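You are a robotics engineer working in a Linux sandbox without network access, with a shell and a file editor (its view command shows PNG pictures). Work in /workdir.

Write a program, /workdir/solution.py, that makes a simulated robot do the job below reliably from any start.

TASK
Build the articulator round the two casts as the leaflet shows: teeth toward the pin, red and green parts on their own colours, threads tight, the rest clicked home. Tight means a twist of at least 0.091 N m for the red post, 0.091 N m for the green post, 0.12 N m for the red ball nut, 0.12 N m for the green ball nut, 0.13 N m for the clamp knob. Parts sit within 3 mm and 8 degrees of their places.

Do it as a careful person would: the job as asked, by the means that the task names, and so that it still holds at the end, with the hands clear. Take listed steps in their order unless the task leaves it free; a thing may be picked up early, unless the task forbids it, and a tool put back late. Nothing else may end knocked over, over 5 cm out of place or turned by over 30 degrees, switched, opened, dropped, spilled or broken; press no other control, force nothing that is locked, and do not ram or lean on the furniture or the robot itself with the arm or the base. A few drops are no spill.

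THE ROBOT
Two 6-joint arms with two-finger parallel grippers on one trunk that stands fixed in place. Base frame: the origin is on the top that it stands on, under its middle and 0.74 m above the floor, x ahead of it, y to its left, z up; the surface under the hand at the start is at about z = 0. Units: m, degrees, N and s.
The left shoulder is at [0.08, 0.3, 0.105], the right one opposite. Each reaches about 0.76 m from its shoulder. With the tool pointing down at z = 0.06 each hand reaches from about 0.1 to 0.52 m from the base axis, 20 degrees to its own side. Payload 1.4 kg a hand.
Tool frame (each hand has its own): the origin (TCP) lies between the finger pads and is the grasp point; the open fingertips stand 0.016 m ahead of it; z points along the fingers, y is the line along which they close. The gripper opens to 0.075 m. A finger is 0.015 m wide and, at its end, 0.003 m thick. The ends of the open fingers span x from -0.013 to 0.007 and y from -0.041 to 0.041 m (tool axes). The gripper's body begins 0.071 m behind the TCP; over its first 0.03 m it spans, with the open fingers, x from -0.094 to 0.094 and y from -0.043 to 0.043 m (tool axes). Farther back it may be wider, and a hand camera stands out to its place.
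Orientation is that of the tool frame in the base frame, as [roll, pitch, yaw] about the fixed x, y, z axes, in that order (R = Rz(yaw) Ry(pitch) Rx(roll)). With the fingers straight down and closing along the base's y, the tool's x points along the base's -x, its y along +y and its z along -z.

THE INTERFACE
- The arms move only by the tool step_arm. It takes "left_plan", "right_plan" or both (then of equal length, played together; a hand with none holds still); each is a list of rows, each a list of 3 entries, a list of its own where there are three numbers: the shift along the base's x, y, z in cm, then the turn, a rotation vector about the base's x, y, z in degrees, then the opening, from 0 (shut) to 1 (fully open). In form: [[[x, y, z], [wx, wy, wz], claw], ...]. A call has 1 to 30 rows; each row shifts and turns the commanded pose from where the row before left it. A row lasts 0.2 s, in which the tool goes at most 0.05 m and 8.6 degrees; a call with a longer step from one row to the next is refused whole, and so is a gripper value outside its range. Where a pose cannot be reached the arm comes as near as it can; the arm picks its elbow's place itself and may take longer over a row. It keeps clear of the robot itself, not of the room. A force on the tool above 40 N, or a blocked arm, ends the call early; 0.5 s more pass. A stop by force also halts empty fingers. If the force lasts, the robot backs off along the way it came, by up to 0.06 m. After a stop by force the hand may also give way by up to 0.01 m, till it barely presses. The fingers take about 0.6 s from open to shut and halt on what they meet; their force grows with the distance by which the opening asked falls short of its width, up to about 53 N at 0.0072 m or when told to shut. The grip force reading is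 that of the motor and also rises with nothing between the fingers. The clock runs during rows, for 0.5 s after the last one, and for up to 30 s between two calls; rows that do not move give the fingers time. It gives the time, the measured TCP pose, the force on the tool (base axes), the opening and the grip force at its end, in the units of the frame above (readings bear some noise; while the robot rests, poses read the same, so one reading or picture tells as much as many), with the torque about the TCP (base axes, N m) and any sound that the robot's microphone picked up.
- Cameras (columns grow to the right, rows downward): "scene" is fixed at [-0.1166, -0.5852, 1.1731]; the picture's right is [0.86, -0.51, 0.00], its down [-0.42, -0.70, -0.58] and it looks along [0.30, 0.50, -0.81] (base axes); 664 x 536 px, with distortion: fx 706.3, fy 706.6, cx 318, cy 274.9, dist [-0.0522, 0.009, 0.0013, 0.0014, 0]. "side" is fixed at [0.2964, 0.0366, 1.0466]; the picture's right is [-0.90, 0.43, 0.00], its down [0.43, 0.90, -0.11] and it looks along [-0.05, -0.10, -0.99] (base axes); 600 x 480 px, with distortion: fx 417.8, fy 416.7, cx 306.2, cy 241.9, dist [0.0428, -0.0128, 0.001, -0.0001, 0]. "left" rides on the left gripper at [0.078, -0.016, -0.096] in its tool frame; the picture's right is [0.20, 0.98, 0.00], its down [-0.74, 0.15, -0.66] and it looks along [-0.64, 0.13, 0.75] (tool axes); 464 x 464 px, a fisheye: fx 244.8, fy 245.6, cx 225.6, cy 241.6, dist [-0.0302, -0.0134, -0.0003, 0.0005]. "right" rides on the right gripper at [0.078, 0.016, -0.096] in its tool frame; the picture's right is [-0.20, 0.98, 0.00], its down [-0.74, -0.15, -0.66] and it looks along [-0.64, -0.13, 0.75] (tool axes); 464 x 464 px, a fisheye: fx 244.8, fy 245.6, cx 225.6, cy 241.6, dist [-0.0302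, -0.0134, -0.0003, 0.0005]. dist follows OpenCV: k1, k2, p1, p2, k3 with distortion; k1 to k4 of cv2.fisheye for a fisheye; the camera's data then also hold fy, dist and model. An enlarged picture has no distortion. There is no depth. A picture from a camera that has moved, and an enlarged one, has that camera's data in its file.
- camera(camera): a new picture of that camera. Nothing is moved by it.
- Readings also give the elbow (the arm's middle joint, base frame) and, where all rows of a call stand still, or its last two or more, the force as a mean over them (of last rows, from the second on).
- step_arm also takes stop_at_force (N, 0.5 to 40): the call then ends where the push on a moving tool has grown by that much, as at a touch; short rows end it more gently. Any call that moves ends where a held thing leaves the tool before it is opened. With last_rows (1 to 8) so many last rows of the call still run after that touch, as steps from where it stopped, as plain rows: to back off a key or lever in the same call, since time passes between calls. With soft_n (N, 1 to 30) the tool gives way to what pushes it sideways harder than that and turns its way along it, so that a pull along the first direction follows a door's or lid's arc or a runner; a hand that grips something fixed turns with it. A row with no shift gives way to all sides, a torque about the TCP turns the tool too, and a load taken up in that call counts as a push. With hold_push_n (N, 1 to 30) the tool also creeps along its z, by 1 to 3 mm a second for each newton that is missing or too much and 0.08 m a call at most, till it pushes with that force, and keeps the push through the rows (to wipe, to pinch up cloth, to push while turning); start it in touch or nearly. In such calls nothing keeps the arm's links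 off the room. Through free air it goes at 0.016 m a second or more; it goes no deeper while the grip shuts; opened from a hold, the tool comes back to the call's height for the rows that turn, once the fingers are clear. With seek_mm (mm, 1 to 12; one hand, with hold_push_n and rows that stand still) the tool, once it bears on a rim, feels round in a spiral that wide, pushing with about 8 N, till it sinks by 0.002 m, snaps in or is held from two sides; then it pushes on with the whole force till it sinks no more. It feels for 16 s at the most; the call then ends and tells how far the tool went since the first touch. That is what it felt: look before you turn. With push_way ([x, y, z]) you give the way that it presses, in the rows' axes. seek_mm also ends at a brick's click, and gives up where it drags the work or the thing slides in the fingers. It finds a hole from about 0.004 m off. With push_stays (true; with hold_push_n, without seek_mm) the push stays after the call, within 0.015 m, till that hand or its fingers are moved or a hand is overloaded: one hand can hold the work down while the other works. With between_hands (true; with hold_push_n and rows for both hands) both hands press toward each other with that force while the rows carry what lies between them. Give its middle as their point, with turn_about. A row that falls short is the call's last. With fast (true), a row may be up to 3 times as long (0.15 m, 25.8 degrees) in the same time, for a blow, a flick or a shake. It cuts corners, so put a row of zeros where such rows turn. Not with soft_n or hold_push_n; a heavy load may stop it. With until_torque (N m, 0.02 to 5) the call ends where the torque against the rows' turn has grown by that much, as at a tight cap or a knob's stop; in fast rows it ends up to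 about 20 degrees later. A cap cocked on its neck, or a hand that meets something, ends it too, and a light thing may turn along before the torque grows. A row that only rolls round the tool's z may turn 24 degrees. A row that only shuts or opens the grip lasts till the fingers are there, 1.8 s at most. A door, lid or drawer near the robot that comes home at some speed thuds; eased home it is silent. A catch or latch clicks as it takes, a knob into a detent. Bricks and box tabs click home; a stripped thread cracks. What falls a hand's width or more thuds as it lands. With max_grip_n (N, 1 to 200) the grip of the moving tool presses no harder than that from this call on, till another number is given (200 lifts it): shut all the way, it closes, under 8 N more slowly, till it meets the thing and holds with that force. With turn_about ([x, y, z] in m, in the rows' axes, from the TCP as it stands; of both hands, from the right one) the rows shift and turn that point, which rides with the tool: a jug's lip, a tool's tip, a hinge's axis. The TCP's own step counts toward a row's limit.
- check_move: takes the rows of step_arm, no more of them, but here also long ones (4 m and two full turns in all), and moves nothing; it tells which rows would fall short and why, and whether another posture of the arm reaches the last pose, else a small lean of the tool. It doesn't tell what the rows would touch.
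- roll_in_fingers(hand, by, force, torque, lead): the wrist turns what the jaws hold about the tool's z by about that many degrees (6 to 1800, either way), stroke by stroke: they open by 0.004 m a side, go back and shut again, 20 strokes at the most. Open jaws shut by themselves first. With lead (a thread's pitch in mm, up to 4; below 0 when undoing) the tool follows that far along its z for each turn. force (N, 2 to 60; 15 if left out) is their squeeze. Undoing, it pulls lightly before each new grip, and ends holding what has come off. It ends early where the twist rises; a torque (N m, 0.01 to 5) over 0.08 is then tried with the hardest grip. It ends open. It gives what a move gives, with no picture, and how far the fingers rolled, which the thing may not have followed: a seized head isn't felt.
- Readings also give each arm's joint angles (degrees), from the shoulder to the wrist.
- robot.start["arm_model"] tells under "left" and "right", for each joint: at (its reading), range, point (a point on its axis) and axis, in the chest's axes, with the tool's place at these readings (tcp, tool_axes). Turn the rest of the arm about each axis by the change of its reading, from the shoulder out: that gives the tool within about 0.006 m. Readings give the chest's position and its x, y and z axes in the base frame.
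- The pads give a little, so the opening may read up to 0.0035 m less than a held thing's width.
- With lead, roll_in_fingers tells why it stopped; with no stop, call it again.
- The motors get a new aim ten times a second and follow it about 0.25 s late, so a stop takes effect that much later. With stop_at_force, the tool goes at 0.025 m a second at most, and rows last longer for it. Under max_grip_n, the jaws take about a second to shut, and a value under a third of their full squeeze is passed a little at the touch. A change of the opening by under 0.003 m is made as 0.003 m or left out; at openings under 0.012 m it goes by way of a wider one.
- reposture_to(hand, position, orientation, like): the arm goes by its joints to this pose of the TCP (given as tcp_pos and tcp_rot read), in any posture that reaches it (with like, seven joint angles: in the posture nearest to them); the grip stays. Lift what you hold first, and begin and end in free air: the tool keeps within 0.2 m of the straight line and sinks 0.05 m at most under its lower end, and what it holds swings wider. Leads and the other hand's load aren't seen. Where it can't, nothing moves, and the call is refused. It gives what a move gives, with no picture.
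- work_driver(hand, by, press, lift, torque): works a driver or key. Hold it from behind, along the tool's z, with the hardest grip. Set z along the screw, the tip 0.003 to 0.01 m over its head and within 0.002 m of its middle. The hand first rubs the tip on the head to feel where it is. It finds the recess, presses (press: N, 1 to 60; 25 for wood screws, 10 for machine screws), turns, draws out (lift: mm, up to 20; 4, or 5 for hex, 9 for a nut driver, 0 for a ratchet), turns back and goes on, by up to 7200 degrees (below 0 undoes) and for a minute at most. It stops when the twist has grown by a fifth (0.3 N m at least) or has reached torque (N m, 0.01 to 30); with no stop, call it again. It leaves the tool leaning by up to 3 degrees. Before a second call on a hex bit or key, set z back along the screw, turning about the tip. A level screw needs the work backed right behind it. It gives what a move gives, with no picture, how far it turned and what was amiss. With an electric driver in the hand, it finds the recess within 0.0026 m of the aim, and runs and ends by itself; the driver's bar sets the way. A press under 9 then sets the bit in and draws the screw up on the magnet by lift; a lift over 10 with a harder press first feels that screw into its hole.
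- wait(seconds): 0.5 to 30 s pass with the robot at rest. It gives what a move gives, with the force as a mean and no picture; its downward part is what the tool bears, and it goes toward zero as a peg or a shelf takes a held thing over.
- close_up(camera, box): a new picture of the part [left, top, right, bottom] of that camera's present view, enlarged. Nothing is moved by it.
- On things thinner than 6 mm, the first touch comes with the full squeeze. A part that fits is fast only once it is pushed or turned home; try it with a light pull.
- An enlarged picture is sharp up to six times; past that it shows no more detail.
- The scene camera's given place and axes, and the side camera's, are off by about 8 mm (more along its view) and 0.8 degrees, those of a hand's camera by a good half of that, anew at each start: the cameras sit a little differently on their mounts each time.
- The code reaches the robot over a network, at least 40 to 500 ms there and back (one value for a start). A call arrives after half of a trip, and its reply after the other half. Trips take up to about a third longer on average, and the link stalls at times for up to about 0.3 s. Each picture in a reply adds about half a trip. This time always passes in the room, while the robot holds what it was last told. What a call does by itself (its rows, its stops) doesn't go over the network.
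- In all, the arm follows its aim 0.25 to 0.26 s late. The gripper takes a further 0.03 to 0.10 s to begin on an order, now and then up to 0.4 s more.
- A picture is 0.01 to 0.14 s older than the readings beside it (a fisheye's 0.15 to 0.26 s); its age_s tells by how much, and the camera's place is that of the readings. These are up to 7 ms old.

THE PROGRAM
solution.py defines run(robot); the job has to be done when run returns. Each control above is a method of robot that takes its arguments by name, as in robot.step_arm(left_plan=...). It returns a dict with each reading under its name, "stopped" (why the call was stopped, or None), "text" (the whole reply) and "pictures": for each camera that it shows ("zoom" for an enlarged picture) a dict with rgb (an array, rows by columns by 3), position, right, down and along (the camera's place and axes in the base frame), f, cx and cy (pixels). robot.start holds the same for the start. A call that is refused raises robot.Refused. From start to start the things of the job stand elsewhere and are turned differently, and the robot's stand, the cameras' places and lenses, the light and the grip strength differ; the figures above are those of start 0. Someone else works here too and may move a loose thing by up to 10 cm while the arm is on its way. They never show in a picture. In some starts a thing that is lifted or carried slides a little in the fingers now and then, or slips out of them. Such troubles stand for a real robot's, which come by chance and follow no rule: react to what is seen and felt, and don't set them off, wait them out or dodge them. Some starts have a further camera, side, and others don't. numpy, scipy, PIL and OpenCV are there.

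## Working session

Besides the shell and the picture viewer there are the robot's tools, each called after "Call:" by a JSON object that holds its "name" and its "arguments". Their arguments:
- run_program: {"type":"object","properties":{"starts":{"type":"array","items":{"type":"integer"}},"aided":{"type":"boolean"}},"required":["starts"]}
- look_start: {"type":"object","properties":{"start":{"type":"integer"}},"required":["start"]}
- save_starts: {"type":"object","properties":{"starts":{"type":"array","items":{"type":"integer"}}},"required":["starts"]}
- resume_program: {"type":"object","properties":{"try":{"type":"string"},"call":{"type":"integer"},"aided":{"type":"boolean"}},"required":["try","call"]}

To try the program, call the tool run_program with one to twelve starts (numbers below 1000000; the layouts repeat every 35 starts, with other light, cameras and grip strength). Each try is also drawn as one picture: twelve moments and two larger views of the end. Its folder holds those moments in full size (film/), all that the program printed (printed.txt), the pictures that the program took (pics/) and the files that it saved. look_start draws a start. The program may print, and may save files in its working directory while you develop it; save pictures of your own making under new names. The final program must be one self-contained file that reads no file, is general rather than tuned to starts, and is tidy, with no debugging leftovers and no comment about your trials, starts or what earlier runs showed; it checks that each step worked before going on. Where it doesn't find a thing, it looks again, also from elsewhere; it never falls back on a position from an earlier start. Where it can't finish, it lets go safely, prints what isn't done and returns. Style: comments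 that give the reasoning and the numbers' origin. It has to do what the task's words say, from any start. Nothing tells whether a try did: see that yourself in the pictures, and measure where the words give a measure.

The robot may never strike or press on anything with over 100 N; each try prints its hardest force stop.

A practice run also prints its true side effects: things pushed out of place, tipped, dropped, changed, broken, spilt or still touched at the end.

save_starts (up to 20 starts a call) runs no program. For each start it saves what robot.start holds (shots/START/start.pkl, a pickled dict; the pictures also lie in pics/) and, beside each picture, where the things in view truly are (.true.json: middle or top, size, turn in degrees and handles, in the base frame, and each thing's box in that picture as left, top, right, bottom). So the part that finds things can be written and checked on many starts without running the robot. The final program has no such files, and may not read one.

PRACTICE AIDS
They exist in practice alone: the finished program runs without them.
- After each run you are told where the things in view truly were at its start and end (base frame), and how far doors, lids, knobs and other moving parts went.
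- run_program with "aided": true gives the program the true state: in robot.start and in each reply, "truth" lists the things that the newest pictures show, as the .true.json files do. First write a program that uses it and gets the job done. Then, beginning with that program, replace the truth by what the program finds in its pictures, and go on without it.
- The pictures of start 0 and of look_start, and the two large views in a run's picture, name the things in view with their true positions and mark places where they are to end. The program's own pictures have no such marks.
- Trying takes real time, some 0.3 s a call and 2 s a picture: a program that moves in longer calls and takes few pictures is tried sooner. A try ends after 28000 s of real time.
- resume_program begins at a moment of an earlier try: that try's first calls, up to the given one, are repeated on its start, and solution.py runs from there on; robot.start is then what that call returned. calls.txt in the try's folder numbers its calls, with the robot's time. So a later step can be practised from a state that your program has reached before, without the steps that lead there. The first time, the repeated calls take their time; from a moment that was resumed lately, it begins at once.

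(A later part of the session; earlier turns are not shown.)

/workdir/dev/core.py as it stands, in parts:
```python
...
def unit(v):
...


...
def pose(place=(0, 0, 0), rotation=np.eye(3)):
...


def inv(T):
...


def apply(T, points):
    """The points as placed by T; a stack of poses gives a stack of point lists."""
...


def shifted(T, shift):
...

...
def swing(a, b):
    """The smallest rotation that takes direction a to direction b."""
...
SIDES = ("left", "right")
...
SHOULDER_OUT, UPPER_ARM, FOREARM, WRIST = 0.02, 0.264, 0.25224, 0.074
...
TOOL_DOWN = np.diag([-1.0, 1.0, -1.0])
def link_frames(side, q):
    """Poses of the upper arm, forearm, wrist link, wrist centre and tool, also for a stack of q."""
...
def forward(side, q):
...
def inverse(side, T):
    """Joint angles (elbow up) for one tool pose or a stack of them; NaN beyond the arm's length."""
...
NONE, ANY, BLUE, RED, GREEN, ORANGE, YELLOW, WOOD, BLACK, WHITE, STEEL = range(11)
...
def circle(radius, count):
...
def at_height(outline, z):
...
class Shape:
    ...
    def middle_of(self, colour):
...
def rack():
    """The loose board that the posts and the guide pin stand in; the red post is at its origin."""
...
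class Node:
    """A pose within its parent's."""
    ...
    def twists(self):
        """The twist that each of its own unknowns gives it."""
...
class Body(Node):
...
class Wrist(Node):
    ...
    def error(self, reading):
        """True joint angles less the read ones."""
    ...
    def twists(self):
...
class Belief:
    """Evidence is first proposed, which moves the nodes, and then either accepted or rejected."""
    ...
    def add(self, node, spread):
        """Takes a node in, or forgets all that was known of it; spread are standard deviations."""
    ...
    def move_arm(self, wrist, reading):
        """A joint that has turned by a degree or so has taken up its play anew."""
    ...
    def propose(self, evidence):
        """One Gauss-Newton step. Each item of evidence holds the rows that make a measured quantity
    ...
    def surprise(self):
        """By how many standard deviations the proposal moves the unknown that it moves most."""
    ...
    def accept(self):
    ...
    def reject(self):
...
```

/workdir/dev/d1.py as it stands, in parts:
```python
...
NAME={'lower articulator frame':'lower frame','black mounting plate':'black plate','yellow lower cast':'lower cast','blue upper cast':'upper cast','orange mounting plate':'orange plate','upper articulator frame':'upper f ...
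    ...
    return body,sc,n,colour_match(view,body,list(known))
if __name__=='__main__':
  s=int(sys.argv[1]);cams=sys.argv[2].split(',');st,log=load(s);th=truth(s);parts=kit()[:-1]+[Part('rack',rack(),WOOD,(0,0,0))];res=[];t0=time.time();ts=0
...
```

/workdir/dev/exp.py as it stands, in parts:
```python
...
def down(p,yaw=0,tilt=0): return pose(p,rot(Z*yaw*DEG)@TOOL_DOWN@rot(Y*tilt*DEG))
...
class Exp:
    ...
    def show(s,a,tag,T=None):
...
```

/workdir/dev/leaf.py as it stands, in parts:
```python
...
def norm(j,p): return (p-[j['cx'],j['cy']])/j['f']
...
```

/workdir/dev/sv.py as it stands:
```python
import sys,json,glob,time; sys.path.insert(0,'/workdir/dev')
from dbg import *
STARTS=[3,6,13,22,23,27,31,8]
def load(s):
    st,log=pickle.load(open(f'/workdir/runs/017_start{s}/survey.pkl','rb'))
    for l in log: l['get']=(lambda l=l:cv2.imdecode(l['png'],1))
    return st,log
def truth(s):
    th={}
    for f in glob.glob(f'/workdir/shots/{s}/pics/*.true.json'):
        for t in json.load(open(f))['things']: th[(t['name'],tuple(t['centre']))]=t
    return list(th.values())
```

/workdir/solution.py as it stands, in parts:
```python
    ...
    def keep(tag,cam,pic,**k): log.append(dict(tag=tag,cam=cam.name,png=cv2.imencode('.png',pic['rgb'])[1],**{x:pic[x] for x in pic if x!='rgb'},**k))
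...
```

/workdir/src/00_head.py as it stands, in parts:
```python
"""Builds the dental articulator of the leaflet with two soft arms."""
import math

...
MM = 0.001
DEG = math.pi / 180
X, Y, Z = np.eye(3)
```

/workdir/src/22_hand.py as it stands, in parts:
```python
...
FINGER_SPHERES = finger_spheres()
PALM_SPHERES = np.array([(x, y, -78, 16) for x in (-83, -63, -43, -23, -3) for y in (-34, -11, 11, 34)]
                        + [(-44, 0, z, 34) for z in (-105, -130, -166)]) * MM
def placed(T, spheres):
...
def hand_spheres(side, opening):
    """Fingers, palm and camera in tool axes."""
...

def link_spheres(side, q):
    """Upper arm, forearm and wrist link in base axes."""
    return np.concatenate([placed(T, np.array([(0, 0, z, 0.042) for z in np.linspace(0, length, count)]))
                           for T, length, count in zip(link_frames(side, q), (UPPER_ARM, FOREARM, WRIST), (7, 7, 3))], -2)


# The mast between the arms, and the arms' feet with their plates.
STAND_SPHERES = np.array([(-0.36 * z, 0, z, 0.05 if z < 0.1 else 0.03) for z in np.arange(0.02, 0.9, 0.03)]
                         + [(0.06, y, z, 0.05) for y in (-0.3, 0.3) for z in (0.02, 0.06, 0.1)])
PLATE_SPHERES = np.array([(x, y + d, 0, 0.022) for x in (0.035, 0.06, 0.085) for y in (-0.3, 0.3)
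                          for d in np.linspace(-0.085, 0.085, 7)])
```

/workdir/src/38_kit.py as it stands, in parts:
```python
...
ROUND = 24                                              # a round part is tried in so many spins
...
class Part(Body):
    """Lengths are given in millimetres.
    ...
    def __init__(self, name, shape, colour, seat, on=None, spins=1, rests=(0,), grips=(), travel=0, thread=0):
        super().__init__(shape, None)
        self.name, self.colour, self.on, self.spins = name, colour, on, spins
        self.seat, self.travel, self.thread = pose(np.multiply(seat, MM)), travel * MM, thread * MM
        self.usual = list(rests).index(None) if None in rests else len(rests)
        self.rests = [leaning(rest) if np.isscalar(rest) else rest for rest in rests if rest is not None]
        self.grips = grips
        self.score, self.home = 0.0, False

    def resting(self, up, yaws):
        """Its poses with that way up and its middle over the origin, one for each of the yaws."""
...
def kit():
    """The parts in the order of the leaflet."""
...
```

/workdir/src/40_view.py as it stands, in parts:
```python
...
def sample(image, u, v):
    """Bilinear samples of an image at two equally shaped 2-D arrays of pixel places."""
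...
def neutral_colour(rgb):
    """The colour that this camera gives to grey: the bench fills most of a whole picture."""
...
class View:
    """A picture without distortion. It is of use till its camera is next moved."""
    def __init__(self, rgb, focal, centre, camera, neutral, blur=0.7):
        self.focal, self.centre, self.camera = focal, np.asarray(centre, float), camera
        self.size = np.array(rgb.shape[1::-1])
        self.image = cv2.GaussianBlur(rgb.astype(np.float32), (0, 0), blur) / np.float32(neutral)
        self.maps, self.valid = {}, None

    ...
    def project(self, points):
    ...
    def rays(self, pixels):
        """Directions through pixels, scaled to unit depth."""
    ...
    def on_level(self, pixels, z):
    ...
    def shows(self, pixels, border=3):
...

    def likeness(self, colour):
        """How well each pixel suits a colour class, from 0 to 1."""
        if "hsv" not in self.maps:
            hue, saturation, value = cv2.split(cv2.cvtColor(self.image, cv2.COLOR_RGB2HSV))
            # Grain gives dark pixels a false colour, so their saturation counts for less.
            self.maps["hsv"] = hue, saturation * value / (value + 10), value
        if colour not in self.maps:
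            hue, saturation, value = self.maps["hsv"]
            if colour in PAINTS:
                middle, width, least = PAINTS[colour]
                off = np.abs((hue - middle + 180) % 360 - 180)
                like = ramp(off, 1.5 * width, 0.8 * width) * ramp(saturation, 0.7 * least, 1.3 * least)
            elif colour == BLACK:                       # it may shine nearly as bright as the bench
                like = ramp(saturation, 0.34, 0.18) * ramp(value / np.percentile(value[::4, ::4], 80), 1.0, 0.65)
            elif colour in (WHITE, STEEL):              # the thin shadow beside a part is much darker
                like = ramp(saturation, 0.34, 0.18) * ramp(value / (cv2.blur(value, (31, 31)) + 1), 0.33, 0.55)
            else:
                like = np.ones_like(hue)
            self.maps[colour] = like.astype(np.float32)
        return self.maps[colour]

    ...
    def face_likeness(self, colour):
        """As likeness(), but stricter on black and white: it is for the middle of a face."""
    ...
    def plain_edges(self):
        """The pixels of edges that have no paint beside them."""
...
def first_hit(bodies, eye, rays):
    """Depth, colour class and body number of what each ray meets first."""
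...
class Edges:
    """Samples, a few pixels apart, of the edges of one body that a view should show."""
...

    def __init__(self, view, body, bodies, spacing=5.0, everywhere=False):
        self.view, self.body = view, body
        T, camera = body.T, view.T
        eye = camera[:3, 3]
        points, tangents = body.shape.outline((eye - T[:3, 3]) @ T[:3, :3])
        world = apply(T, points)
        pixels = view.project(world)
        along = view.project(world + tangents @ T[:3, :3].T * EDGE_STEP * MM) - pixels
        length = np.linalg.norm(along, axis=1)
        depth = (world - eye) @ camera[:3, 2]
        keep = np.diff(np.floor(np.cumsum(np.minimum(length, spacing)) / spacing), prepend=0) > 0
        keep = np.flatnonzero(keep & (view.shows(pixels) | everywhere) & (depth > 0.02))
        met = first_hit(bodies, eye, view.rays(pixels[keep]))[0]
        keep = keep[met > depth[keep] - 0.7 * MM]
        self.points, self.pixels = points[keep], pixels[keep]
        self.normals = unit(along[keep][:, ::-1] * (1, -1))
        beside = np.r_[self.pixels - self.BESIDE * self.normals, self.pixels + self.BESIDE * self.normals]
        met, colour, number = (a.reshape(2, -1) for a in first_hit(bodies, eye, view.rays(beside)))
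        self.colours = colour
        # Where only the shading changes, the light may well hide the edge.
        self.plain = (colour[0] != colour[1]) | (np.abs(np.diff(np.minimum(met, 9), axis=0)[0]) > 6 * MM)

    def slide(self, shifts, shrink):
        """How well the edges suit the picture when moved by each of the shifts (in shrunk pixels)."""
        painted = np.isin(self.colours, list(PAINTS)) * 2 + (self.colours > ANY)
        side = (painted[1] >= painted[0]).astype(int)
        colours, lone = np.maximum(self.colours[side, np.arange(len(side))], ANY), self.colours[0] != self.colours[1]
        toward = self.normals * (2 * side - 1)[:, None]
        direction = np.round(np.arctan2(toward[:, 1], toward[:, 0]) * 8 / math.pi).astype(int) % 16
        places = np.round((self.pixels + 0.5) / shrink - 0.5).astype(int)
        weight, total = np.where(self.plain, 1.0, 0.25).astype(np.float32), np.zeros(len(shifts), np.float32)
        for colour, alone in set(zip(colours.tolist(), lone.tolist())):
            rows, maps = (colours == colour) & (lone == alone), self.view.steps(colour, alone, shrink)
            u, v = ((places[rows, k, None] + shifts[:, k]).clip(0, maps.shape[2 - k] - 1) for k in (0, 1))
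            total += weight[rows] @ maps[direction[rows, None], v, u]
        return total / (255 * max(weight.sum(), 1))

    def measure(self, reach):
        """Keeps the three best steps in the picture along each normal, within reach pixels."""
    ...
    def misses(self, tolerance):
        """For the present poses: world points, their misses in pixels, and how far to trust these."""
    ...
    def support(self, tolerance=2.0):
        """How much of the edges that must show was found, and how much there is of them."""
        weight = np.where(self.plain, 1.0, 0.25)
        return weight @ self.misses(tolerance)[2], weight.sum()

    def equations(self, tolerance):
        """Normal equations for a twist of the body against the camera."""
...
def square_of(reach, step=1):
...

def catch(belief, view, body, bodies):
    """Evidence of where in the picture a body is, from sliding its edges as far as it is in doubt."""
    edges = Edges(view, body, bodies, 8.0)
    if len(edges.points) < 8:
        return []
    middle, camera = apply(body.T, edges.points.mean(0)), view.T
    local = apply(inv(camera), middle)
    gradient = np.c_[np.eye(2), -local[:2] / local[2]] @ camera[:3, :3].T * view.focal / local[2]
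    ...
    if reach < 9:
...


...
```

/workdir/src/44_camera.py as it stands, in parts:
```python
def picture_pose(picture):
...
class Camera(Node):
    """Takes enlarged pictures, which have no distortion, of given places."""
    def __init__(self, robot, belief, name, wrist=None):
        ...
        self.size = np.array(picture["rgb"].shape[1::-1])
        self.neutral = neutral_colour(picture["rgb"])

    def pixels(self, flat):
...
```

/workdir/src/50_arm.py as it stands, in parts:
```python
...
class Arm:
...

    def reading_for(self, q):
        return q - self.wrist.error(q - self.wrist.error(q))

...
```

View /workdir/tmp/m.png

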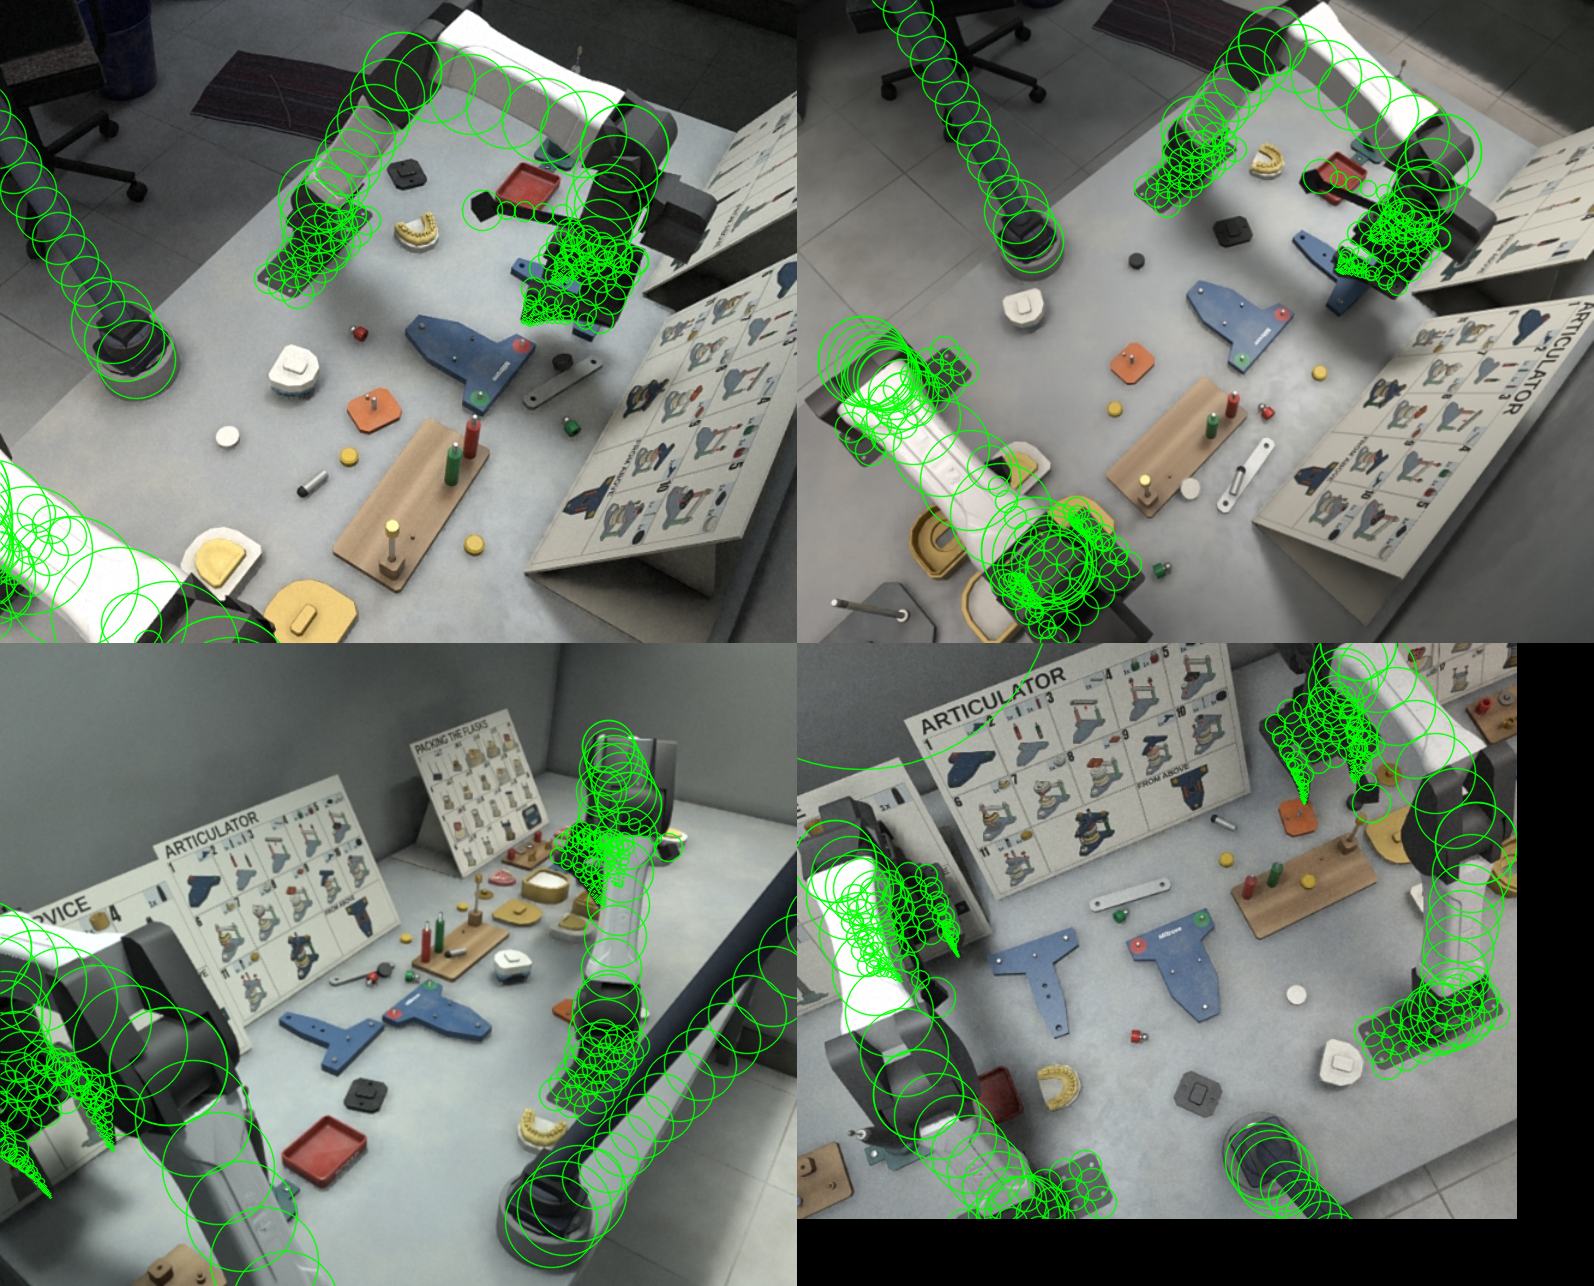

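```bash
cd /workdir; python3 - <<'E'
p='/workdir/src/22_hand.py';s=open(p).read()
a=s.index('def link_spheres');b=s.index('# The mast')
s=s[:a]+'''LINK_SPHERES = [np.linspace((0, 0, 0, 0.04), (0, 0, UPPER_ARM, 0.047), 7),
                np.linspace((-0.058, 0, 0.014, 0.045), (0, 0, FOREARM, 0.04), 7),
                np.array([(0, 0, 0.037, 0.04), (-0.03, 0, WRIST, 0.042), (-0.058, 0, WRIST, 0.042)])]


def link_spheres(side, q):
    """Upper arm, forearm and wrist link, with the motor that stands out from it, in base axes."""
    return np.concatenate([placed(T, spheres) for T, spheres in zip(link_frames(side, q), LINK_SPHERES)], -2)


'''+s[b:]
s=s.replace("-0.36 * z","-0.33 * z")
open(p,'w').write(s)

p='/workdir/src/40_view.py';s=open(p).read()
s=s.replace("self.maps, self.valid = {}, None","self.maps, self.valid, self.blockers = {}, None, np.zeros((0, 4))")
s=s.replace('''    def likeness(self, colour):''','''    def unblocked(self, points):
        """Which points have none of the robot's spheres between them and the eye."""
        eye = self.T[:3, 3]
        sights, centres = points - eye, self.blockers[:, :3] - eye
        along = unit(sights) @ centres.T
        return ~(((centres ** 2).sum(1) - along ** 2 < self.blockers[:, 3] ** 2) & (along > 0)
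                 & (along < np.linalg.norm(sights, axis=1)[:, None])).any(1)

    def likeness(self, colour):''')
s=s.replace("keep = keep[met > depth[keep] - 0.7 * MM]","keep = keep[(met > depth[keep] - 0.7 * MM) & view.unblocked(world[keep])]")
a=s.index("def catch(");
s=s[:a]+'''def catch(belief, view, group, bodies):
    """Evidence of where in the picture a group of bodies is, from sliding their edges as far as the
    first of them is in doubt."""
    body, camera = group[0], view.T
    middle = apply(body.T, body.shape.middle)
    local = apply(inv(camera), middle)
    local[2] = max(local[2], 0.05)
    gradient = np.c_[np.eye(2), -local[:2] / local[2]] @ camera[:3, :3].T * view.focal / local[2]
    doubt = gradient @ belief.doubt(body, view.camera, middle)[:3, :3] @ gradient.T + np.eye(2)
    reach = 3.5 * math.sqrt(np.linalg.eigvalsh(doubt)[1])
    sets = [Edges(view, member, bodies, 8.0) for member in group] if reach > 9 else []
    count = sum(len(edges.points) for edges in sets)
    if count < 8:
        return []
    shrink = int(np.clip(round(0.6 * MM * view.focal / local[2]), 2, 4))
    shifts = square_of(min(int(reach / shrink), 70))
    far = ((shifts @ np.linalg.inv(doubt)) * shifts).sum(1) * shrink ** 2
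    shifts, far = shifts[far < 16], far[far < 16]
    scores = sum(edges.slide(shifts, shrink) * len(edges.points) for edges in sets) / count
    shift = shifts[np.argmax(scores - 0.004 * far)] * shrink
    rows = np.c_[gradient, np.cross(middle, gradient)] @ (belief.twists(body) - belief.twists(view.camera))
    return [(rows, np.eye(2) / shrink ** 2, shift / shrink ** 2)]


def fit(belief, view, group, others=(), reach=10, slide=True):
    """Proposes the belief that lays the edges of a group of bodies on those in a view; others only
    hide them. Returns for each how much of its edges was found, and how much of them should show."""
    bodies = list(group) + [body for body in others if body not in group]
    belief.propose(catch(belief, view, group, bodies) if slide else [])
    for reach in [reach] + [6] * (reach > 9) + [4, 3]:
        sets = [Edges(view, body, bodies, 5.0 if reach < 8 else 7.0) for body in group]
        for edges in sets:
            edges.measure(reach)
        for tolerance in np.array([0.8, 0.55, 0.4, 0.4]) * reach:
            belief.propose([(belief.twists(edges.body) - belief.twists(view.camera), *edges.equations(tolerance))
                            for edges in sets if len(edges.points)])
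    return np.array([edges.support() for edges in sets])
'''
open(p,'w').write(s)

p='/workdir/src/44_camera.py';s=open(p).read()
s=s.replace('''        self.neutral = neutral_colour(picture["rgb"])
''','''        self.neutral = neutral_colour(picture["rgb"])
''')
open(p,'w').write(s)
E
cat > src/60_find.py <<'E'


# ======================================================================================
# Finding parts. A picture is redrawn as if the camera looked straight down, so that a part looks
# much the same wherever it lies, and the edges of each way that it can lie are slid over it.
# ======================================================================================

PLAN_SCALE = 0.7 * MM                                   # per pixel on the bench


def from_above(view, centre, half):
    """The square round a point of the bench, as the same eye would see it looking straight down."""
    eye, size = view.T[:3, 3], round(2 * half / PLAN_SCALE)
    camera = Node(inv(view.T) @ pose(eye, TOOL_DOWN), view.camera)
    focal = eye[2] / PLAN_SCALE
    middle = size / 2 - ((centre - eye) @ TOOL_DOWN)[:2] / PLAN_SCALE
    grid = np.stack(np.meshgrid(np.arange(size), np.arange(size)), -1)
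    ground = eye + np.dstack([(grid - middle) / focal, np.ones((size, size))]) @ TOOL_DOWN * eye[2]
    source = view.project(ground.reshape(-1, 3)).reshape(size, size, 2)
    above = View(sample(view.image, source[..., 0], source[..., 1]), focal, middle, camera, 1.0, blur=0.4)
    coarse = ground[::6, ::6]
    seen = view.unblocked(coarse.reshape(-1, 3)).reshape(coarse.shape[:2]) & (coarse[..., 0] > BENCH_EDGE)
    above.valid = view.shows(source) & (cv2.resize(seen.astype(np.uint8), (size, size)) > 0)
    return above


def silhouette(project, bodies, shape, margin):
    """The pixels of a picture of that shape which bodies cover, grown by a margin."""
    mask = np.zeros(shape, np.uint8)
    for body in bodies:
        T = body.T
        for corners in body.shape.corners:
            cv2.fillConvexPoly(mask, cv2.convexHull(project(apply(T, corners)).round().astype(np.int32)), 1)
    return cv2.dilate(mask, np.ones((2 * margin + 1, 2 * margin + 1))) > 0


def colour_match(view, body, others):
    """How well the faces of a body, away from their edges, have the colours that they should."""
    corners = view.project(apply(body.T, body.shape.hull))
    low, high = corners.min(0).clip(0, view.size - 9), corners.max(0).clip(9, view.size)
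    step = max(1.5, math.sqrt(np.prod(high - low)) / 24)
    u, v = np.meshgrid(np.arange(low[0], high[0], step), np.arange(low[1], high[1], step))
    _, colours, numbers = first_hit([body, *others], view.T[:3, 3], view.rays(np.c_[u.ravel(), v.ravel()]))
    colours = np.where(numbers == 0, colours, NONE).reshape(u.shape)
    total = weight = 0.0
    for colour in set(colours.ravel().tolist()) - {NONE, ANY}:
        inside = ndimage.binary_erosion(colours == colour)
        if inside.sum() > 3:                            # small faces count for more than their area
            total += math.sqrt(inside.sum()) * sample(view.face_likeness(colour), u, v)[inside].mean()
            weight += math.sqrt(inside.sum())
    return total / weight if weight else 0.0


def suggestions(above, part, rests, free):
    """Poses of a part that suit a picture from above, the best first. Its middle is sought only where
    the free pixels hold enough of its colour, or of edges if it is as grey as the bench."""
    shape, found = part.shape, []
    shrink = 2 if shape.radius < 0.055 else 4
    content = above.plain_edges() if part.colour in (WHITE, STEEL) else above.face_likeness(part.colour)
    size = round(min(1.5 * shape.radius, 0.035) / PLAN_SCALE) | 1
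    likely = (cv2.blur(content * free, (size, size)) > 0.07) & above.valid
    places = np.argwhere(likely[::shrink, ::shrink])[:, ::-1]
    for up in rests if len(places) else ():
        upright = abs(up[2]) > 0.999
        turn = 2 * math.pi / (part.spins if upright else 1)
        # Its rim turns by no more than the edge maps forgive, which is two of their pixels either way.
        count = 1 if upright and part.spins == ROUND else round(turn * shape.radius / (4.5 * shrink * PLAN_SCALE))
        # Over a window this wide, parallax moves its top against its foot by no more than that either.
        window = min(0.25, 6 * shrink * PLAN_SCALE * above.T[2, 3] / np.ptp(shape.hull @ up))
        windows = (places - places.min(0)) * shrink * PLAN_SCALE // window
        for number in np.unique(windows, axis=0):
            here = places[(windows == number).all(1)]
            middle = (here.min(0) + here.max(0)) // 2
            for T in part.resting(up, np.arange(count) * turn / count):
                mark = apply(T, shape.middle_of(part.colour))
                body = Body(shape, shifted(T, above.on_level(middle * shrink, mark[2]) - mark))
                scores = Edges(above, body, [body], 3.0 * shrink, everywhere=True).slide(here - middle, shrink)
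                for _ in range(2):
                    best = here[scores.argmax()]
                    found.append((scores.max(), shifted(T, above.on_level(best * shrink, mark[2]) - mark)))
                    scores[np.abs(here - best).max(1) * shrink * PLAN_SCALE < 0.015] = 0
    found.sort(key=lambda item: -item[0])
    kept = []                                           # no more than three tries at one place
    for score, T in found:
        middle = apply(T, shape.middle)
        if score > max(0.3, 0.6 * found[0][0]) and sum(np.linalg.norm(middle - other) < 0.015 for other in kept) < 3:
            kept.append(middle)
            yield T


def free_spread(T, part, place):
    """Standard deviations for a part whose place is known that well, and which rests on something."""
    level = np.abs(T[2, :3]).max() > 0.99
    return [place, place, place if part.small else 0.2 * MM] + [(1 if level else 9) * DEG] * 2 + [8 * DEG]


def trial(view, part, T, others):
    """Fits a part by itself, from a pose. Returns a score from 0 to 1, and the pose."""
    belief, body = Belief(), Body(part.shape, T)
    belief.add(body, np.add(free_spread(T, part, 2 * MM), (0, 0, 0 if part.small else 4 * MM, 0, 0, 0)))
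    (found, count), = fit(belief, view, [body], others, reach=8, slide=False)
    if found < 0.25 * count:
        return 0.0, T
    whole = Edges(view, body, [body], everywhere=True, blocked=False).due.sum()
    return found / (0.6 * count + 0.4 * whole + 4) * colour_match(view, body, others), body.T
E
cat > src/62_room.py <<'E'


# ======================================================================================
# What else is on the bench. Nothing is known of it but that it is not bare bench: wherever a camera
# sees bare bench, the line of sight is empty, and the rest of the room counts as taken.
# ======================================================================================

BENCH_EDGE = -0.05                                      # the bench begins just behind the arms' plates


class Room:
    CELL, LEVEL, TOP = 4 * MM, 8 * MM, 0.4
    LOW, HIGH = np.array([-0.2, -0.95]), np.array([0.9, 0.95])

    def __init__(self):
        self.shape = tuple(((self.HIGH - self.LOW) / self.CELL).round().astype(int))
        self.glimpses, self.heights, self.field = [], None, None

    def cells(self, points):
        return (points[..., :2] - self.LOW) / self.CELL - 0.5

    def glimpse(self, camera, rgb, blockers):
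        """Keeps the smooth grey pixels of a whole picture, till the cameras are calibrated."""
        image = cv2.GaussianBlur(rgb.astype(np.float32) / np.float32(camera.neutral), (0, 0), 1.0)
        grey = image.mean(2)
        slope = cv2.magnitude(cv2.Sobel(image, -1, 1, 0), cv2.Sobel(image, -1, 0, 1)).max(2) / 8 / (grey + 25)
        bare = (slope < 0.02) & (np.ptp(image, axis=2) < 0.16 * (grey + 15)) & (grey > 0.2 * np.percentile(grey, 80))
        reading = camera.parent and camera.parent.reading
        self.glimpses.append((camera, reading, bare.astype(np.uint8), blockers))

    def bare_ground(self, glimpse, bodies):
        """The eye of a glimpse, and the cells behind which it saw bench or one of the known bodies."""
        camera, reading, bare, blockers = glimpse
        T = camera.T if reading is None else forward(camera.name, reading + camera.parent.error(reading)) @ camera.value
        eye = T[:3, 3]
        grid = (np.dstack(np.meshgrid(*map(np.arange, self.shape), indexing="ij")) + 0.5) * self.CELL + self.LOW
        local = apply(inv(T), at_height(grid.reshape(-1, 2), 0)).reshape(*self.shape, 3)
        pixels = camera.pixels(local[..., :2] / np.maximum(local[..., 2:], 1e-3)).astype(np.float32)
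        seen = cv2.remap(bare, pixels, None, cv2.INTER_NEAREST) > 0

        def shadow(points):
            return self.cells(eye + (points - eye) * eye[2] / np.maximum(eye[2] - points[:, 2:], 0.02))[:, ::-1]
        seen |= silhouette(shadow, bodies, self.shape, 2)
        seen &= (local[..., 2] > 0.3 * np.linalg.norm(local, axis=2)) & ((pixels > 0) & (pixels < camera.size)).all(2)
        seen = seen.astype(np.uint8)
        for sphere in blockers[blockers[:, 2] + blockers[:, 3] < eye[2]]:
            rim = sphere[:3] + at_height(circle(sphere[3], 8), 0) @ swing(Z, unit(sphere[:3] - eye)).T
            cv2.fillConvexPoly(seen, cv2.convexHull(shadow(rim).round().astype(np.int32)), 0)
        # The faces of things are smooth too, but they are small and their edges cut them off.
        seen = cv2.morphologyEx(seen, cv2.MORPH_OPEN, np.ones((3, 3)))
        _, labels, stats, _ = cv2.connectedComponentsWithStats(seen, connectivity=4)
        return eye, seen * (stats[labels, cv2.CC_STAT_AREA] * self.CELL ** 2 > 0.02)

    def carve(self, bodies):
        """Works out how high things may stand in each cell, and how far each point is from them."""
        levels = np.arange(0, self.TOP, self.LEVEL)
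        votes = np.zeros((len(levels),) + self.shape, np.uint8)
        for glimpse in self.glimpses:
            eye, bare = self.bare_ground(glimpse, bodies)
            for level, z in enumerate(levels[levels < 0.85 * eye[2]]):
                scale = 1 - z / eye[2]
                shrinking = np.c_[scale * np.eye(2), (1 - scale) * self.cells(eye)[::-1]]
                votes[level] += cv2.warpAffine(bare, shrinking, self.shape[::-1], flags=cv2.INTER_NEAREST)
        empty = votes >= 2
        heights = np.where(empty.any(0), levels[empty.argmax(0)], self.TOP)
        # No line of sight passes over the leaflets at the back. They lean away by 30 degrees or so.
        behind = cv2.distanceTransform((heights > 0).astype(np.uint8), cv2.DIST_L2, 5) * self.CELL
        x = self.LOW[0] + self.CELL * np.arange(self.shape[0])[:, None]
        heights = np.where((x > 0.47) & (behind > 0), np.minimum(heights, 0.02 + 2.2 * behind), heights)
        self.heights = heights * (x > BENCH_EDGE + 0.02)
        flat = np.array([cv2.distanceTransform((self.heights <= z).astype(np.uint8), cv2.DIST_L2, 5) for z in levels])
        squares = (np.minimum(flat, 25) * self.CELL) ** 2
        for level in range(len(levels) - 1, 0, -1):
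            for drop in range(2, min(level, 12) + 1):
                np.minimum(squares[level], squares[level - drop] + ((drop - 1) * self.LEVEL) ** 2, out=squares[level])
            np.minimum(squares[level], squares[level - 1], out=squares[level])
        self.field = np.sqrt(squares)

    def distance(self, points):
        if self.field is None:
            return points[..., 2]
        cells = self.cells(points).round().astype(int).clip(0, np.subtract(self.shape, 1))
        level = (points[..., 2] / self.LEVEL).round().astype(int).clip(0, len(self.field) - 1)
        return np.minimum(points[..., 2], self.field[level, cells[..., 0], cells[..., 1]])
E
python3 - <<'E'
p='/workdir/src/40_view.py';s=open(p).read()
s=s.replace("spacing=5.0, everywhere=False):","spacing=5.0, everywhere=False, blocked=True):")
s=s.replace("& view.unblocked(world[keep])]","& (view.unblocked(world[keep]) if blocked else True)]")
s=s.replace('''        self.plain = (colour[0] != colour[1]) | (np.abs(np.diff(np.minimum(met, 9), axis=0)[0]) > 6 * MM)
''','''        self.plain = (colour[0] != colour[1]) | (np.abs(np.diff(np.minimum(met, 9), axis=0)[0]) > 6 * MM)
        self.due = np.where(self.plain, 1.0, 0.25).astype(np.float32)
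''')
s=s.replace('''        weight, total = np.where(self.plain, 1.0, 0.25).astype(np.float32), np.zeros(len(shifts), np.float32)
''','''        total = np.zeros(len(shifts), np.float32)
''')
s=s.replace("total += weight[rows] @ maps","total += self.due[rows] @ maps").replace("return total / (255 * max(weight.sum(), 1))","return total / (255 * max(self.due.sum(), 1))")
s=s.replace('''        weight = np.where(self.plain, 1.0, 0.25)
        return weight @ self.misses(tolerance)[2], weight.sum()''','''        return self.due @ self.misses(tolerance)[2], self.due.sum()''')
open(p,'w').write(s)
p='/workdir/src/38_kit.py';s=open(p).read()
s=s.replace("        self.grips = grips\n","        self.grips = grips\n        self.small = shape.radius < 0.025 or spins == ROUND   # such a one often lies on top of another\n")
open(p,'w').write(s)
p='/workdir/src/50_arm.py';s=open(p).read()
s=s.replace('''    def reading_for(self, q):''','''    def spheres(self):
        return np.vstack([placed(self.wrist.T, hand_spheres(self.side, self.width)), link_spheres(self.side, self.wrist.q)])

    def reading_for(self, q):''')
open(p,'w').write(s)
E
cat > src/64_bench.py <<'E'


# ======================================================================================
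# The bench: all that is known of the parts, kept up to date by looking.
# ======================================================================================

LIKELY, SURE = 0.33, 0.5                                # true parts score 0.5 to 0.85, look-alikes under 0.4
TILE = 0.12                                             # half the side of a square that one picture covers
TILES = [np.array([x, y, 0]) for x in (0.045, 0.215, 0.385, 0.53) for y in np.linspace(-0.595, 0.595, 8)]
CAP = 0.02                                              # clearances beyond this are of no interest


class Bench:
    def __init__(self, robot):
        self.robot, self.belief, self.room = robot, Belief(), Room()
        self.arms = [Arm(robot, self.belief, side) for side in SIDES]
        self.fixed = [Camera(robot, self.belief, name) for name in robot.start["pictures"] if name not in SIDES]
        self.parts = kit()
        self.frame, self.rack = self.parts[0], Part("rack", rack(), WOOD, (0, 0, 0))
        # Big parts are sought first, since they calibrate the camera and carry or hide small ones.
        self.things = sorted(self.parts + [self.rack], key=lambda part: (part.small, -part.shape.radius))

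    def located(self, but=()):
        return [part for part in self.things if part.score >= LIKELY and part not in but]

    def missing(self):
        return [part for part in self.things if part.score < SURE and not part.home]

    def bodies(self, but=()):
        return self.located(but) + [body for arm in self.arms for body in arm.fingers]

    def assembly(self):
        return [part for part in self.parts if part.home]

    def blockers(self, camera):
        """The spheres of the robot that may stand in a camera's way. Fingers have shapes of their own."""
        spheres = [STAND_SPHERES, PLATE_SPHERES]
        for arm in self.arms:
            own = arm.spheres()
            if camera is not arm.camera:
                spheres.append(own[2 * len(FINGER_SPHERES) - 5:])
                spheres.append(own[len(FINGER_SPHERES) - 5:len(FINGER_SPHERES)])
            else:
                spheres.append(placed(arm.wrist.T, PALM_SPHERES))
        return np.vstack(spheres)

    def look(self, camera, points, margin=0.0):
        view = camera.look(points, margin)
        if view is not None:
            view.blockers = self.blockers(camera)
        return view

    def glimpse(self, camera):
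        rgb = self.robot.camera(camera=camera.name)["pictures"][camera.name]["rgb"]
        self.room.glimpse(camera, rgb, np.vstack([self.blockers(camera)] + [
            arm.spheres()[:2 * len(FINGER_SPHERES)] for arm in self.arms]))

    def observe(self, view, group, least=0.36, **options):
        """Fits a group of bodies to a view, and believes the result if enough of their edges is found.
        Returns the share found, or None where too little of them is in view to tell."""
        found, count = fit(self.belief, view, group, self.bodies(), **options).sum(0)
        share = found / max(count, 1) * (self.belief.surprise() < 5)
        if count >= 14 and share >= least:
            self.belief.accept()
        else:
            self.belief.reject()
        return share if count >= 14 else None

    def admit(self, view, part, T, score):
        """Takes a pose for a part that was found in a view, and forgets any other."""
        for twin in self.located([part]):
            if twin.name == part.name and np.linalg.norm(twin.T[:3, 3] - T[:3, 3]) < 0.02:
                return
        part.parent, part.value, part.score = None, T, score
        self.belief.add(part, np.add(free_spread(T, part, 6 * MM), (0.1, 0.1, 0, 0, 0, 0)))
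        self.observe(view, [part], least=0.1, reach=5, slide=False)

    def recheck(self, view):
        """Fits the loose parts that a view should show, and doubts those that it does not."""
        for part in self.located():
            pixels = view.project(apply(part.T, part.shape.hull))
            if part.parent is None and view.shows(pixels).mean() > (0.9 if part.small else 0.5):
                share = self.observe(view, self.assembly() if part.home else [part])
                if share is not None and not part.home:
                    part.score = (part.score + share * colour_match(view, part, self.bodies([part]))) / 2

    def search(self, view, centre, parts, thorough=False):
        """Looks for parts in the square round a point of the bench."""
        above = from_above(view, centre, TILE)
        for part in parts:
            grey = part.colour in (WHITE, STEEL)
            alike = [other for other in self.located([part]) if other.score >= SURE and not thorough
                     and (grey or part.colour in other.shape.colours)]
            free = above.valid & ~silhouette(above.project, alike, above.valid.shape, 3)
            poses = suggestions(above, part, part.rests if thorough else part.rests[:part.usual], free)
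            for T in itertools.islice(poses, 10 if thorough else 5):
                T = self.lifted_clear(view, part, T)
                score, T = trial(view, part, T, self.bodies([part]))
                if score > max(part.score + 0.03, LIKELY):
                    self.admit(view, part, T, score)
                if part.score > 0.62:
                    break

    def lifted_clear(self, view, part, T):
        """A small part that seems to lie within a big one really lies on it, nearer to the eye."""
        middle = apply(T, part.shape.middle)
        slant = (view.T[:3, 3] - middle) / (view.T[2, 3] - middle[2])
        carriers = [other for other in self.located([part]) if not other.small]
        for rise in (0.016, 0.013, 0.010, 0.008) if part.small else ():
            level = self.level_under(middle + slant * rise, carriers, rise + 0.003)
            if abs(level - rise) < 1.4 * MM:
                return shifted(T, slant * level)
        return T

    @staticmethod
    def level_under(point, bodies, height):
        """The height of the first surface that lies under a point, from that height down."""
        return max(0.0, height - first_hit(bodies, np.r_[point[:2], height], -Z[None])[0][0])

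    def clearance(self, spheres, but=()):
        """The least distance from each list of spheres to the bench and all on it, up to CAP."""
        flat = spheres.reshape(-1, 4)
        points, radii = flat[:, :3], flat[:, 3]
        gaps = np.minimum(self.room.distance(points) - radii, CAP)
        for body in self.located(but):
            T, shape = body.T, body.shape
            near = np.flatnonzero(((points - apply(T, shape.middle)) ** 2).sum(1) < (shape.radius + radii + CAP) ** 2)
            local = apply(inv(T), points[near])
            outside = np.linalg.norm(np.maximum(np.maximum(shape.low - local, local - shape.high), 0), axis=1)
            close = outside < radii[near] + CAP
            near = near[close]
            if len(near):
                gaps[near] = np.minimum(gaps[near], np.maximum(shape.distance(local[close]), outside[close] - 1e-9) - radii[near])
        return gaps.reshape(spheres.shape[:-1]).min(-1)
E
sed -i 's/^import math$/import itertools\nimport math/' src/00_head.py; python3 dev/build.py
cat > dev/d2.py <<'E'
from sv import *
from d1 import NAME
class Fake:
    def __init__(s,st): s.start=st
def setarm(a,l):
    a.belief.move_arm(a.wrist,inverse(a.side,picture_pose(l)@inv(a.camera.given)))
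def go(s,fixed=('side','scene'),show=False):
    st,log=load(s);th=truth(s);B_=Bench(Fake(st));cams={c.name:c for c in B_.fixed+[a.camera for a in B_.arms]};arms={a.side:a for a in B_.arms};t0=time.time()
    def view(l):
        c=cams[l['cam']]
        if l['cam'] in arms: setarm(arms[l['cam']],l)
        v=View(l['get'](),l['f'],(l['cx'],l['cy']),c,c.neutral);v.blockers=B_.blockers(c);return v
    def park(a): a.belief.move_arm(a.wrist,np.array([95 if a.side=='left' else -95,-25,94,85,0,0])*DEG)
    def rep(tag):
        o=[]
        for p in B_.things:
            if p.score<LIKELY: o.append(p.name+' MISSING');continue
            m=apply(p.T,p.shape.middle);d=[(m-t['centre'])*1000 for t in th if NAME.get(t['name'],t['name'])==p.name]
            if d:
                d=min(d,key=np.linalg.norm)
                if np.linalg.norm(d[:2])>12 or abs(d[2])>4 or p.score<SURE: o.append('%s %.2f %s'%(p.name,p.score,d.round()))
            elif p.score<SURE or show: o.append('%s %.2f at %s'%(p.name,p.score,(m*1000).round()))
        print(s,tag,'%.0fs'%(time.time()-t0),'; '.join(o),flush=True)
    for l in log:
        if l['tag']=='fingers': B_.observe(view(l),arms[l['cam']].fingers);park(arms[l['cam']])
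    def order(L): return sorted(L,key=lambda l:np.linalg.norm((l['at']-[.3,0,0])*[1.5,1,1]))
    for name in fixed:
        for l in order([l for l in log if l['tag']=='tile' and l['cam']==name]):
            v=view(l);B_.recheck(v);B_.search(v,l['at'],B_.missing())
        for l in log:
            if l['tag']=='whole' and l['cam']==name: B_.room.glimpse(cams[name],l['get'](),B_.blockers(cams[name]))
        rep(name)
    for side,a in arms.items():
        for l in order([l for l in log if l['tag']=='tile' and l['cam']==side]):
            v=view(l);B_.recheck(v);B_.search(v,l['at'],B_.missing())
        for l in log:
            if l['tag']=='whole' and l['cam']==side: setarm(a,l);B_.room.glimpse(a.camera,l['get'](),np.vstack([B_.blockers(a.camera),a.spheres()[:110]]))
        park(a)
    rep('hands');t1=time.time();B_.room.carve(B_.located());
    h=B_.room.heights;im=cv2.applyColorMap((h/.25*255).clip(0,255).astype(np.uint8),cv2.COLORMAP_TURBO);im[h==0]=200
    im[silhouette(lambda p:B_.room.cells(p)[:,::-1],B_.located(),h.shape,0)]=(255,255,255);cv2.imwrite(f'/workdir/tmp/h{s}.png',im[::-1,::-1])
    for a in B_.arms: a.robot=a.camera.robot=None
    return B_
if __name__=='__main__':
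    for s in sys.argv[2:]: go(int(s),sys.argv[1].split(','))
E
cd dev; export OMP_NUM_THREADS=1 OPENBLAS_NUM_THREADS=1; (python3 d2.py scene 3 6 13 22 > ../tmp/a.txt 2>&1 &  python3 d2.py scene 23 27 31 8 > ../tmp/b.txt 2>&1; wait); cat ../tmp/a.txt ../tmp/b.txt
```

```text
3 scene 22s rack 0.47 at [ 398. -493.   20.]; lower frame MISSING; upper frame MISSING; cross bar 0.33 [-447.  129.    0.]; lower cast MISSING; upper cast 0.64 [  8. -21.  -0.]; orange plate MISSING; black plate MISSING; guide pin MISSING; red post MISSING; green post 0.81 [ 13. -29.  -4.]; support pin 0.35 at [  55. -197.    7.]; red ball nut 0.46 [  27. -219.    4.]; green ball nut MISSING; pin table 0.59 [486.  -6.   3.]; clamp knob 0.42 [-184. -136.   -4.]; joint cap 0.83 [  8. -23.   2.]; joint cap MISSING
3 hands 43s lower cast 0.47 [ 3.  5. -1.]; pin table 0.58 [484.   6.  -5.]
6 scene 17s lower frame 0.69 [  4. -18.   1.]; upper frame 0.78 [  1. -15.   1.]; cross bar 0.86 [  4. -18.   1.]; lower cast 0.53 [  3. -18.  -4.]; upper cast MISSING; orange plate 0.83 [  3. -17.   0.]; black plate 0.87 [  2. -15.   0.]; guide pin 0.62 [  5. -22.   3.]; red post 0.84 [  7. -22.  -1.]; green post 0.82 [  6. -22.   0.]; red ball nut 0.74 [  7. -22.  -3.]; green ball nut MISSING; pin table 0.67 [  7. -25.   3.]; clamp knob 0.54 [ -0. -14.  11.]; joint cap 0.81 [  2. -19.   3.]; joint cap 0.57 [ 42. 309.  12.]
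6 hands 39s cross bar 0.71 [ -3. -12.   1.]; lower cast 0.43 [ 0.  0. -1.]; upper cast 0.64 [-11.  -8.   1.]; guide pin 0.58 [-14. -10.   5.]; red post 0.76 [ -7. -12.   2.]; green post 0.61 [ -8. -12.   2.]; red ball nut 0.59 [ -5. -12.   1.]; green ball nut 0.52 [-14.  -7.   3.]; pin table 0.63 [-14. -16.   6.]; clamp knob 0.50 [-13. -13.   6.]; joint cap 0.51 [-12. -10.   0.]
13 scene 11s lower frame 0.56 [-22.  -3.  -1.]; upper frame 0.56 [-23.  -5.   2.]; cross bar 0.60 [-21.  -3.  -1.]; lower cast 0.48 [-26.  -3.  -1.]; upper cast 0.65 [-23.  -5.  -4.]; orange plate 0.79 [-20.  -5.  -0.]; black plate 0.81 [-27.  -6.  -0.]; guide pin MISSING; red post 0.76 [-21.  -1.  -5.]; green post 0.52 [-18.  -5.   1.]; red ball nut 0.78 [-20.  -8.   4.]; green ball nut 0.70 [-20.  -4.   0.]; pin table 0.69 [-19.  -7.   1.]; clamp knob 0.69 [-21.  -5.   3.]; joint cap 0.62 [-15. -11.  12.]; joint cap 0.87 [-18.  -4.   1.]
13 hands 40s upper frame 0.64 [-17.   3.   1.]; cross bar 0.58 [-12.   6.  -1.]; lower cast 0.55 [-17.  -3.  -4.]; upper cast 0.46 [-6. -6. -3.]; black plate 0.62 [-22.  -8.  -0.]; support pin 0.49 at [ 285. -677.   10.]; red ball nut 0.43 [-9. -5. -1.]; pin table 0.53 [ -1. -13.   8.]; clamp knob 0.62 [-13.   5.   0.]
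22 scene 13s lower frame 0.50 [-15.  -4.  -1.]; upper frame 0.67 [-16.  -6.   0.]; lower cast 0.52 [-21.  -3.  -4.]; upper cast 0.71 [-15.  -9.  -6.]; orange plate 0.75 [-12.  -6.  -3.]; black plate 0.62 [-17.  -6.  -1.]; guide pin MISSING; green post MISSING; red ball nut 0.66 [-13.  -3.  -3.]; green ball nut 0.63 [-7. -3.  4.]; pin table 0.66 [-6. -6. 14.]; clamp knob 0.71 [-13.  -9.   4.]; joint cap 0.86 [-11.  -6.  -3.]; joint cap 0.79 [-13.  -4.  -0.]
22 hands 25s lower cast 0.46 [-1.  8. -4.]; upper cast 0.58 [-10.  14.  -1.]; clamp knob 0.75 [-3.  2.  4.]
23 scene 20s cross bar 0.44 [ 1. -8.  2.]; lower cast 0.43 [ 5. -1. -1.]; upper cast MISSING; orange plate MISSING; guide pin 0.50 [ 5. -3. -4.]
23 hands 46s cross bar 0.49 [ -85. -580.   17.]; lower cast 0.41 [ 4.  5. -1.]; orange plate 0.35 [7. 2. 0.]; guide pin 0.67 [ 17.   9. -11.]; red post 0.63 [ 9. 11. -4.]; green post 0.57 [11. 11. -6.]; support pin 0.49 at [ 270. -678.    8.]; red ball nut 0.50 [ 8.  7. -1.]; green ball nut 0.44 [5. 7. 0.]; joint cap 0.44 [ 6.  6. -0.]
27 scene 17s lower frame 0.61 [ 12. -12.  -2.]; upper frame 0.74 [10. -8.  1.]; cross bar 0.80 [ 12. -10.   0.]; lower cast MISSING; upper cast 0.69 [ 17. -17.  -1.]; orange plate 0.84 [ 13. -13.  -0.]; black plate MISSING; guide pin 0.62 [ 16. -18.  -5.]; red post 0.81 [ 15. -13.  -4.]; green post 0.77 [ 16. -16.  -6.]; red ball nut 0.62 [11. -9. -1.]; green ball nut 0.81 [ 12. -10.   1.]; clamp knob 0.77 [10. -9.  4.]; joint cap 0.71 [ 5. -2. 14.]; joint cap 0.82 [ 12. -12.  -1.]
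27 hands 34s cross bar 0.49 [0. 3. 0.]; lower cast 0.49 [-0.  2. -4.]; black plate 0.46 [-2.  3. -3.]
31 scene 28s lower frame MISSING; upper frame MISSING; cross bar 0.42 [ 60. 340.   2.]; lower cast MISSING; upper cast MISSING; orange plate 0.81 [ 21. -15.   0.]; black plate 0.67 [ 16. -11.  -0.]; guide pin 0.42 [ 18. -12.   4.]; red post 0.84 [ 24. -19.  -8.]; green post 0.74 [ 21. -15.  -1.]; red ball nut 0.43 [ 277. -730.    3.]; green ball nut MISSING; pin table 0.66 [ 17. -12.   2.]; clamp knob 0.70 [15. -9.  8.]; joint cap 0.66 [14. -8.  5.]; joint cap 0.51 [  80. -368.   -7.]
31 hands 56s lower frame 0.59 [-15.  -3.   3.]; upper frame 0.74 [-12.  -3.   3.]; cross bar 0.72 [-13.  -5.   0.]; lower cast 0.36 [-8. -2. -4.]; upper cast 0.66 [-18.   2.   0.]; orange plate 0.68 [-19.  -7.   1.]; black plate 0.76 [-14.  -1.   0.]; guide pin 0.50 [-21.  -5.   3.]; red post 0.65 [-17.  -5.   1.]; green post 0.60 [-17.  -5.   1.]; red ball nut 0.64 [-14.  -1.   3.]; green ball nut 0.58 [-14.  -5.   1.]; pin table 0.71 [-18.  -2.   2.]; clamp knob 0.78 [-21.  -8.   1.]; joint cap 0.57 [-18.  -5.   1.]; joint cap 0.64 [-20.  -5.   2.]
8 scene 35s rack MISSING; lower frame MISSING; upper frame MISSING; cross bar 0.45 [ 156. -486.    1.]; lower cast 0.43 [ 5. 32. -0.]; upper cast MISSING; orange plate MISSING; black plate 0.48 [ 3. 28. -0.]; guide pin MISSING; red post MISSING; green post MISSING; support pin 0.46 at [101. 155.   3.]; red ball nut 0.42 [ 144. -329.   -7.]; green ball nut 0.73 [-0. 23.  1.]; pin table 0.51 [ 28. 496.  -3.]; clamp knob 0.50 [-169. -277.   -3.]; joint cap MISSING; joint cap MISSING
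8 hands 62s rack 0.49 at [381. -68.  19.]; lower frame 0.52 [-12.   2.   2.]; upper frame 0.70 [-13.   3.   2.]; cross bar 0.68 [-11.   4.  -0.]; lower cast 0.55 [-15.   2.  -1.]; upper cast 0.59 [-9.  0. -7.]; black plate 0.65 [-13.  -3.  -0.]; red ball nut 0.42 [ 137. -357.   -4.]; pin table 0.37 [ -1. 461.   2.]; clamp knob 0.51 [-12.   4.   1.]; joint cap 0.55 [169. 319.   3.]
```

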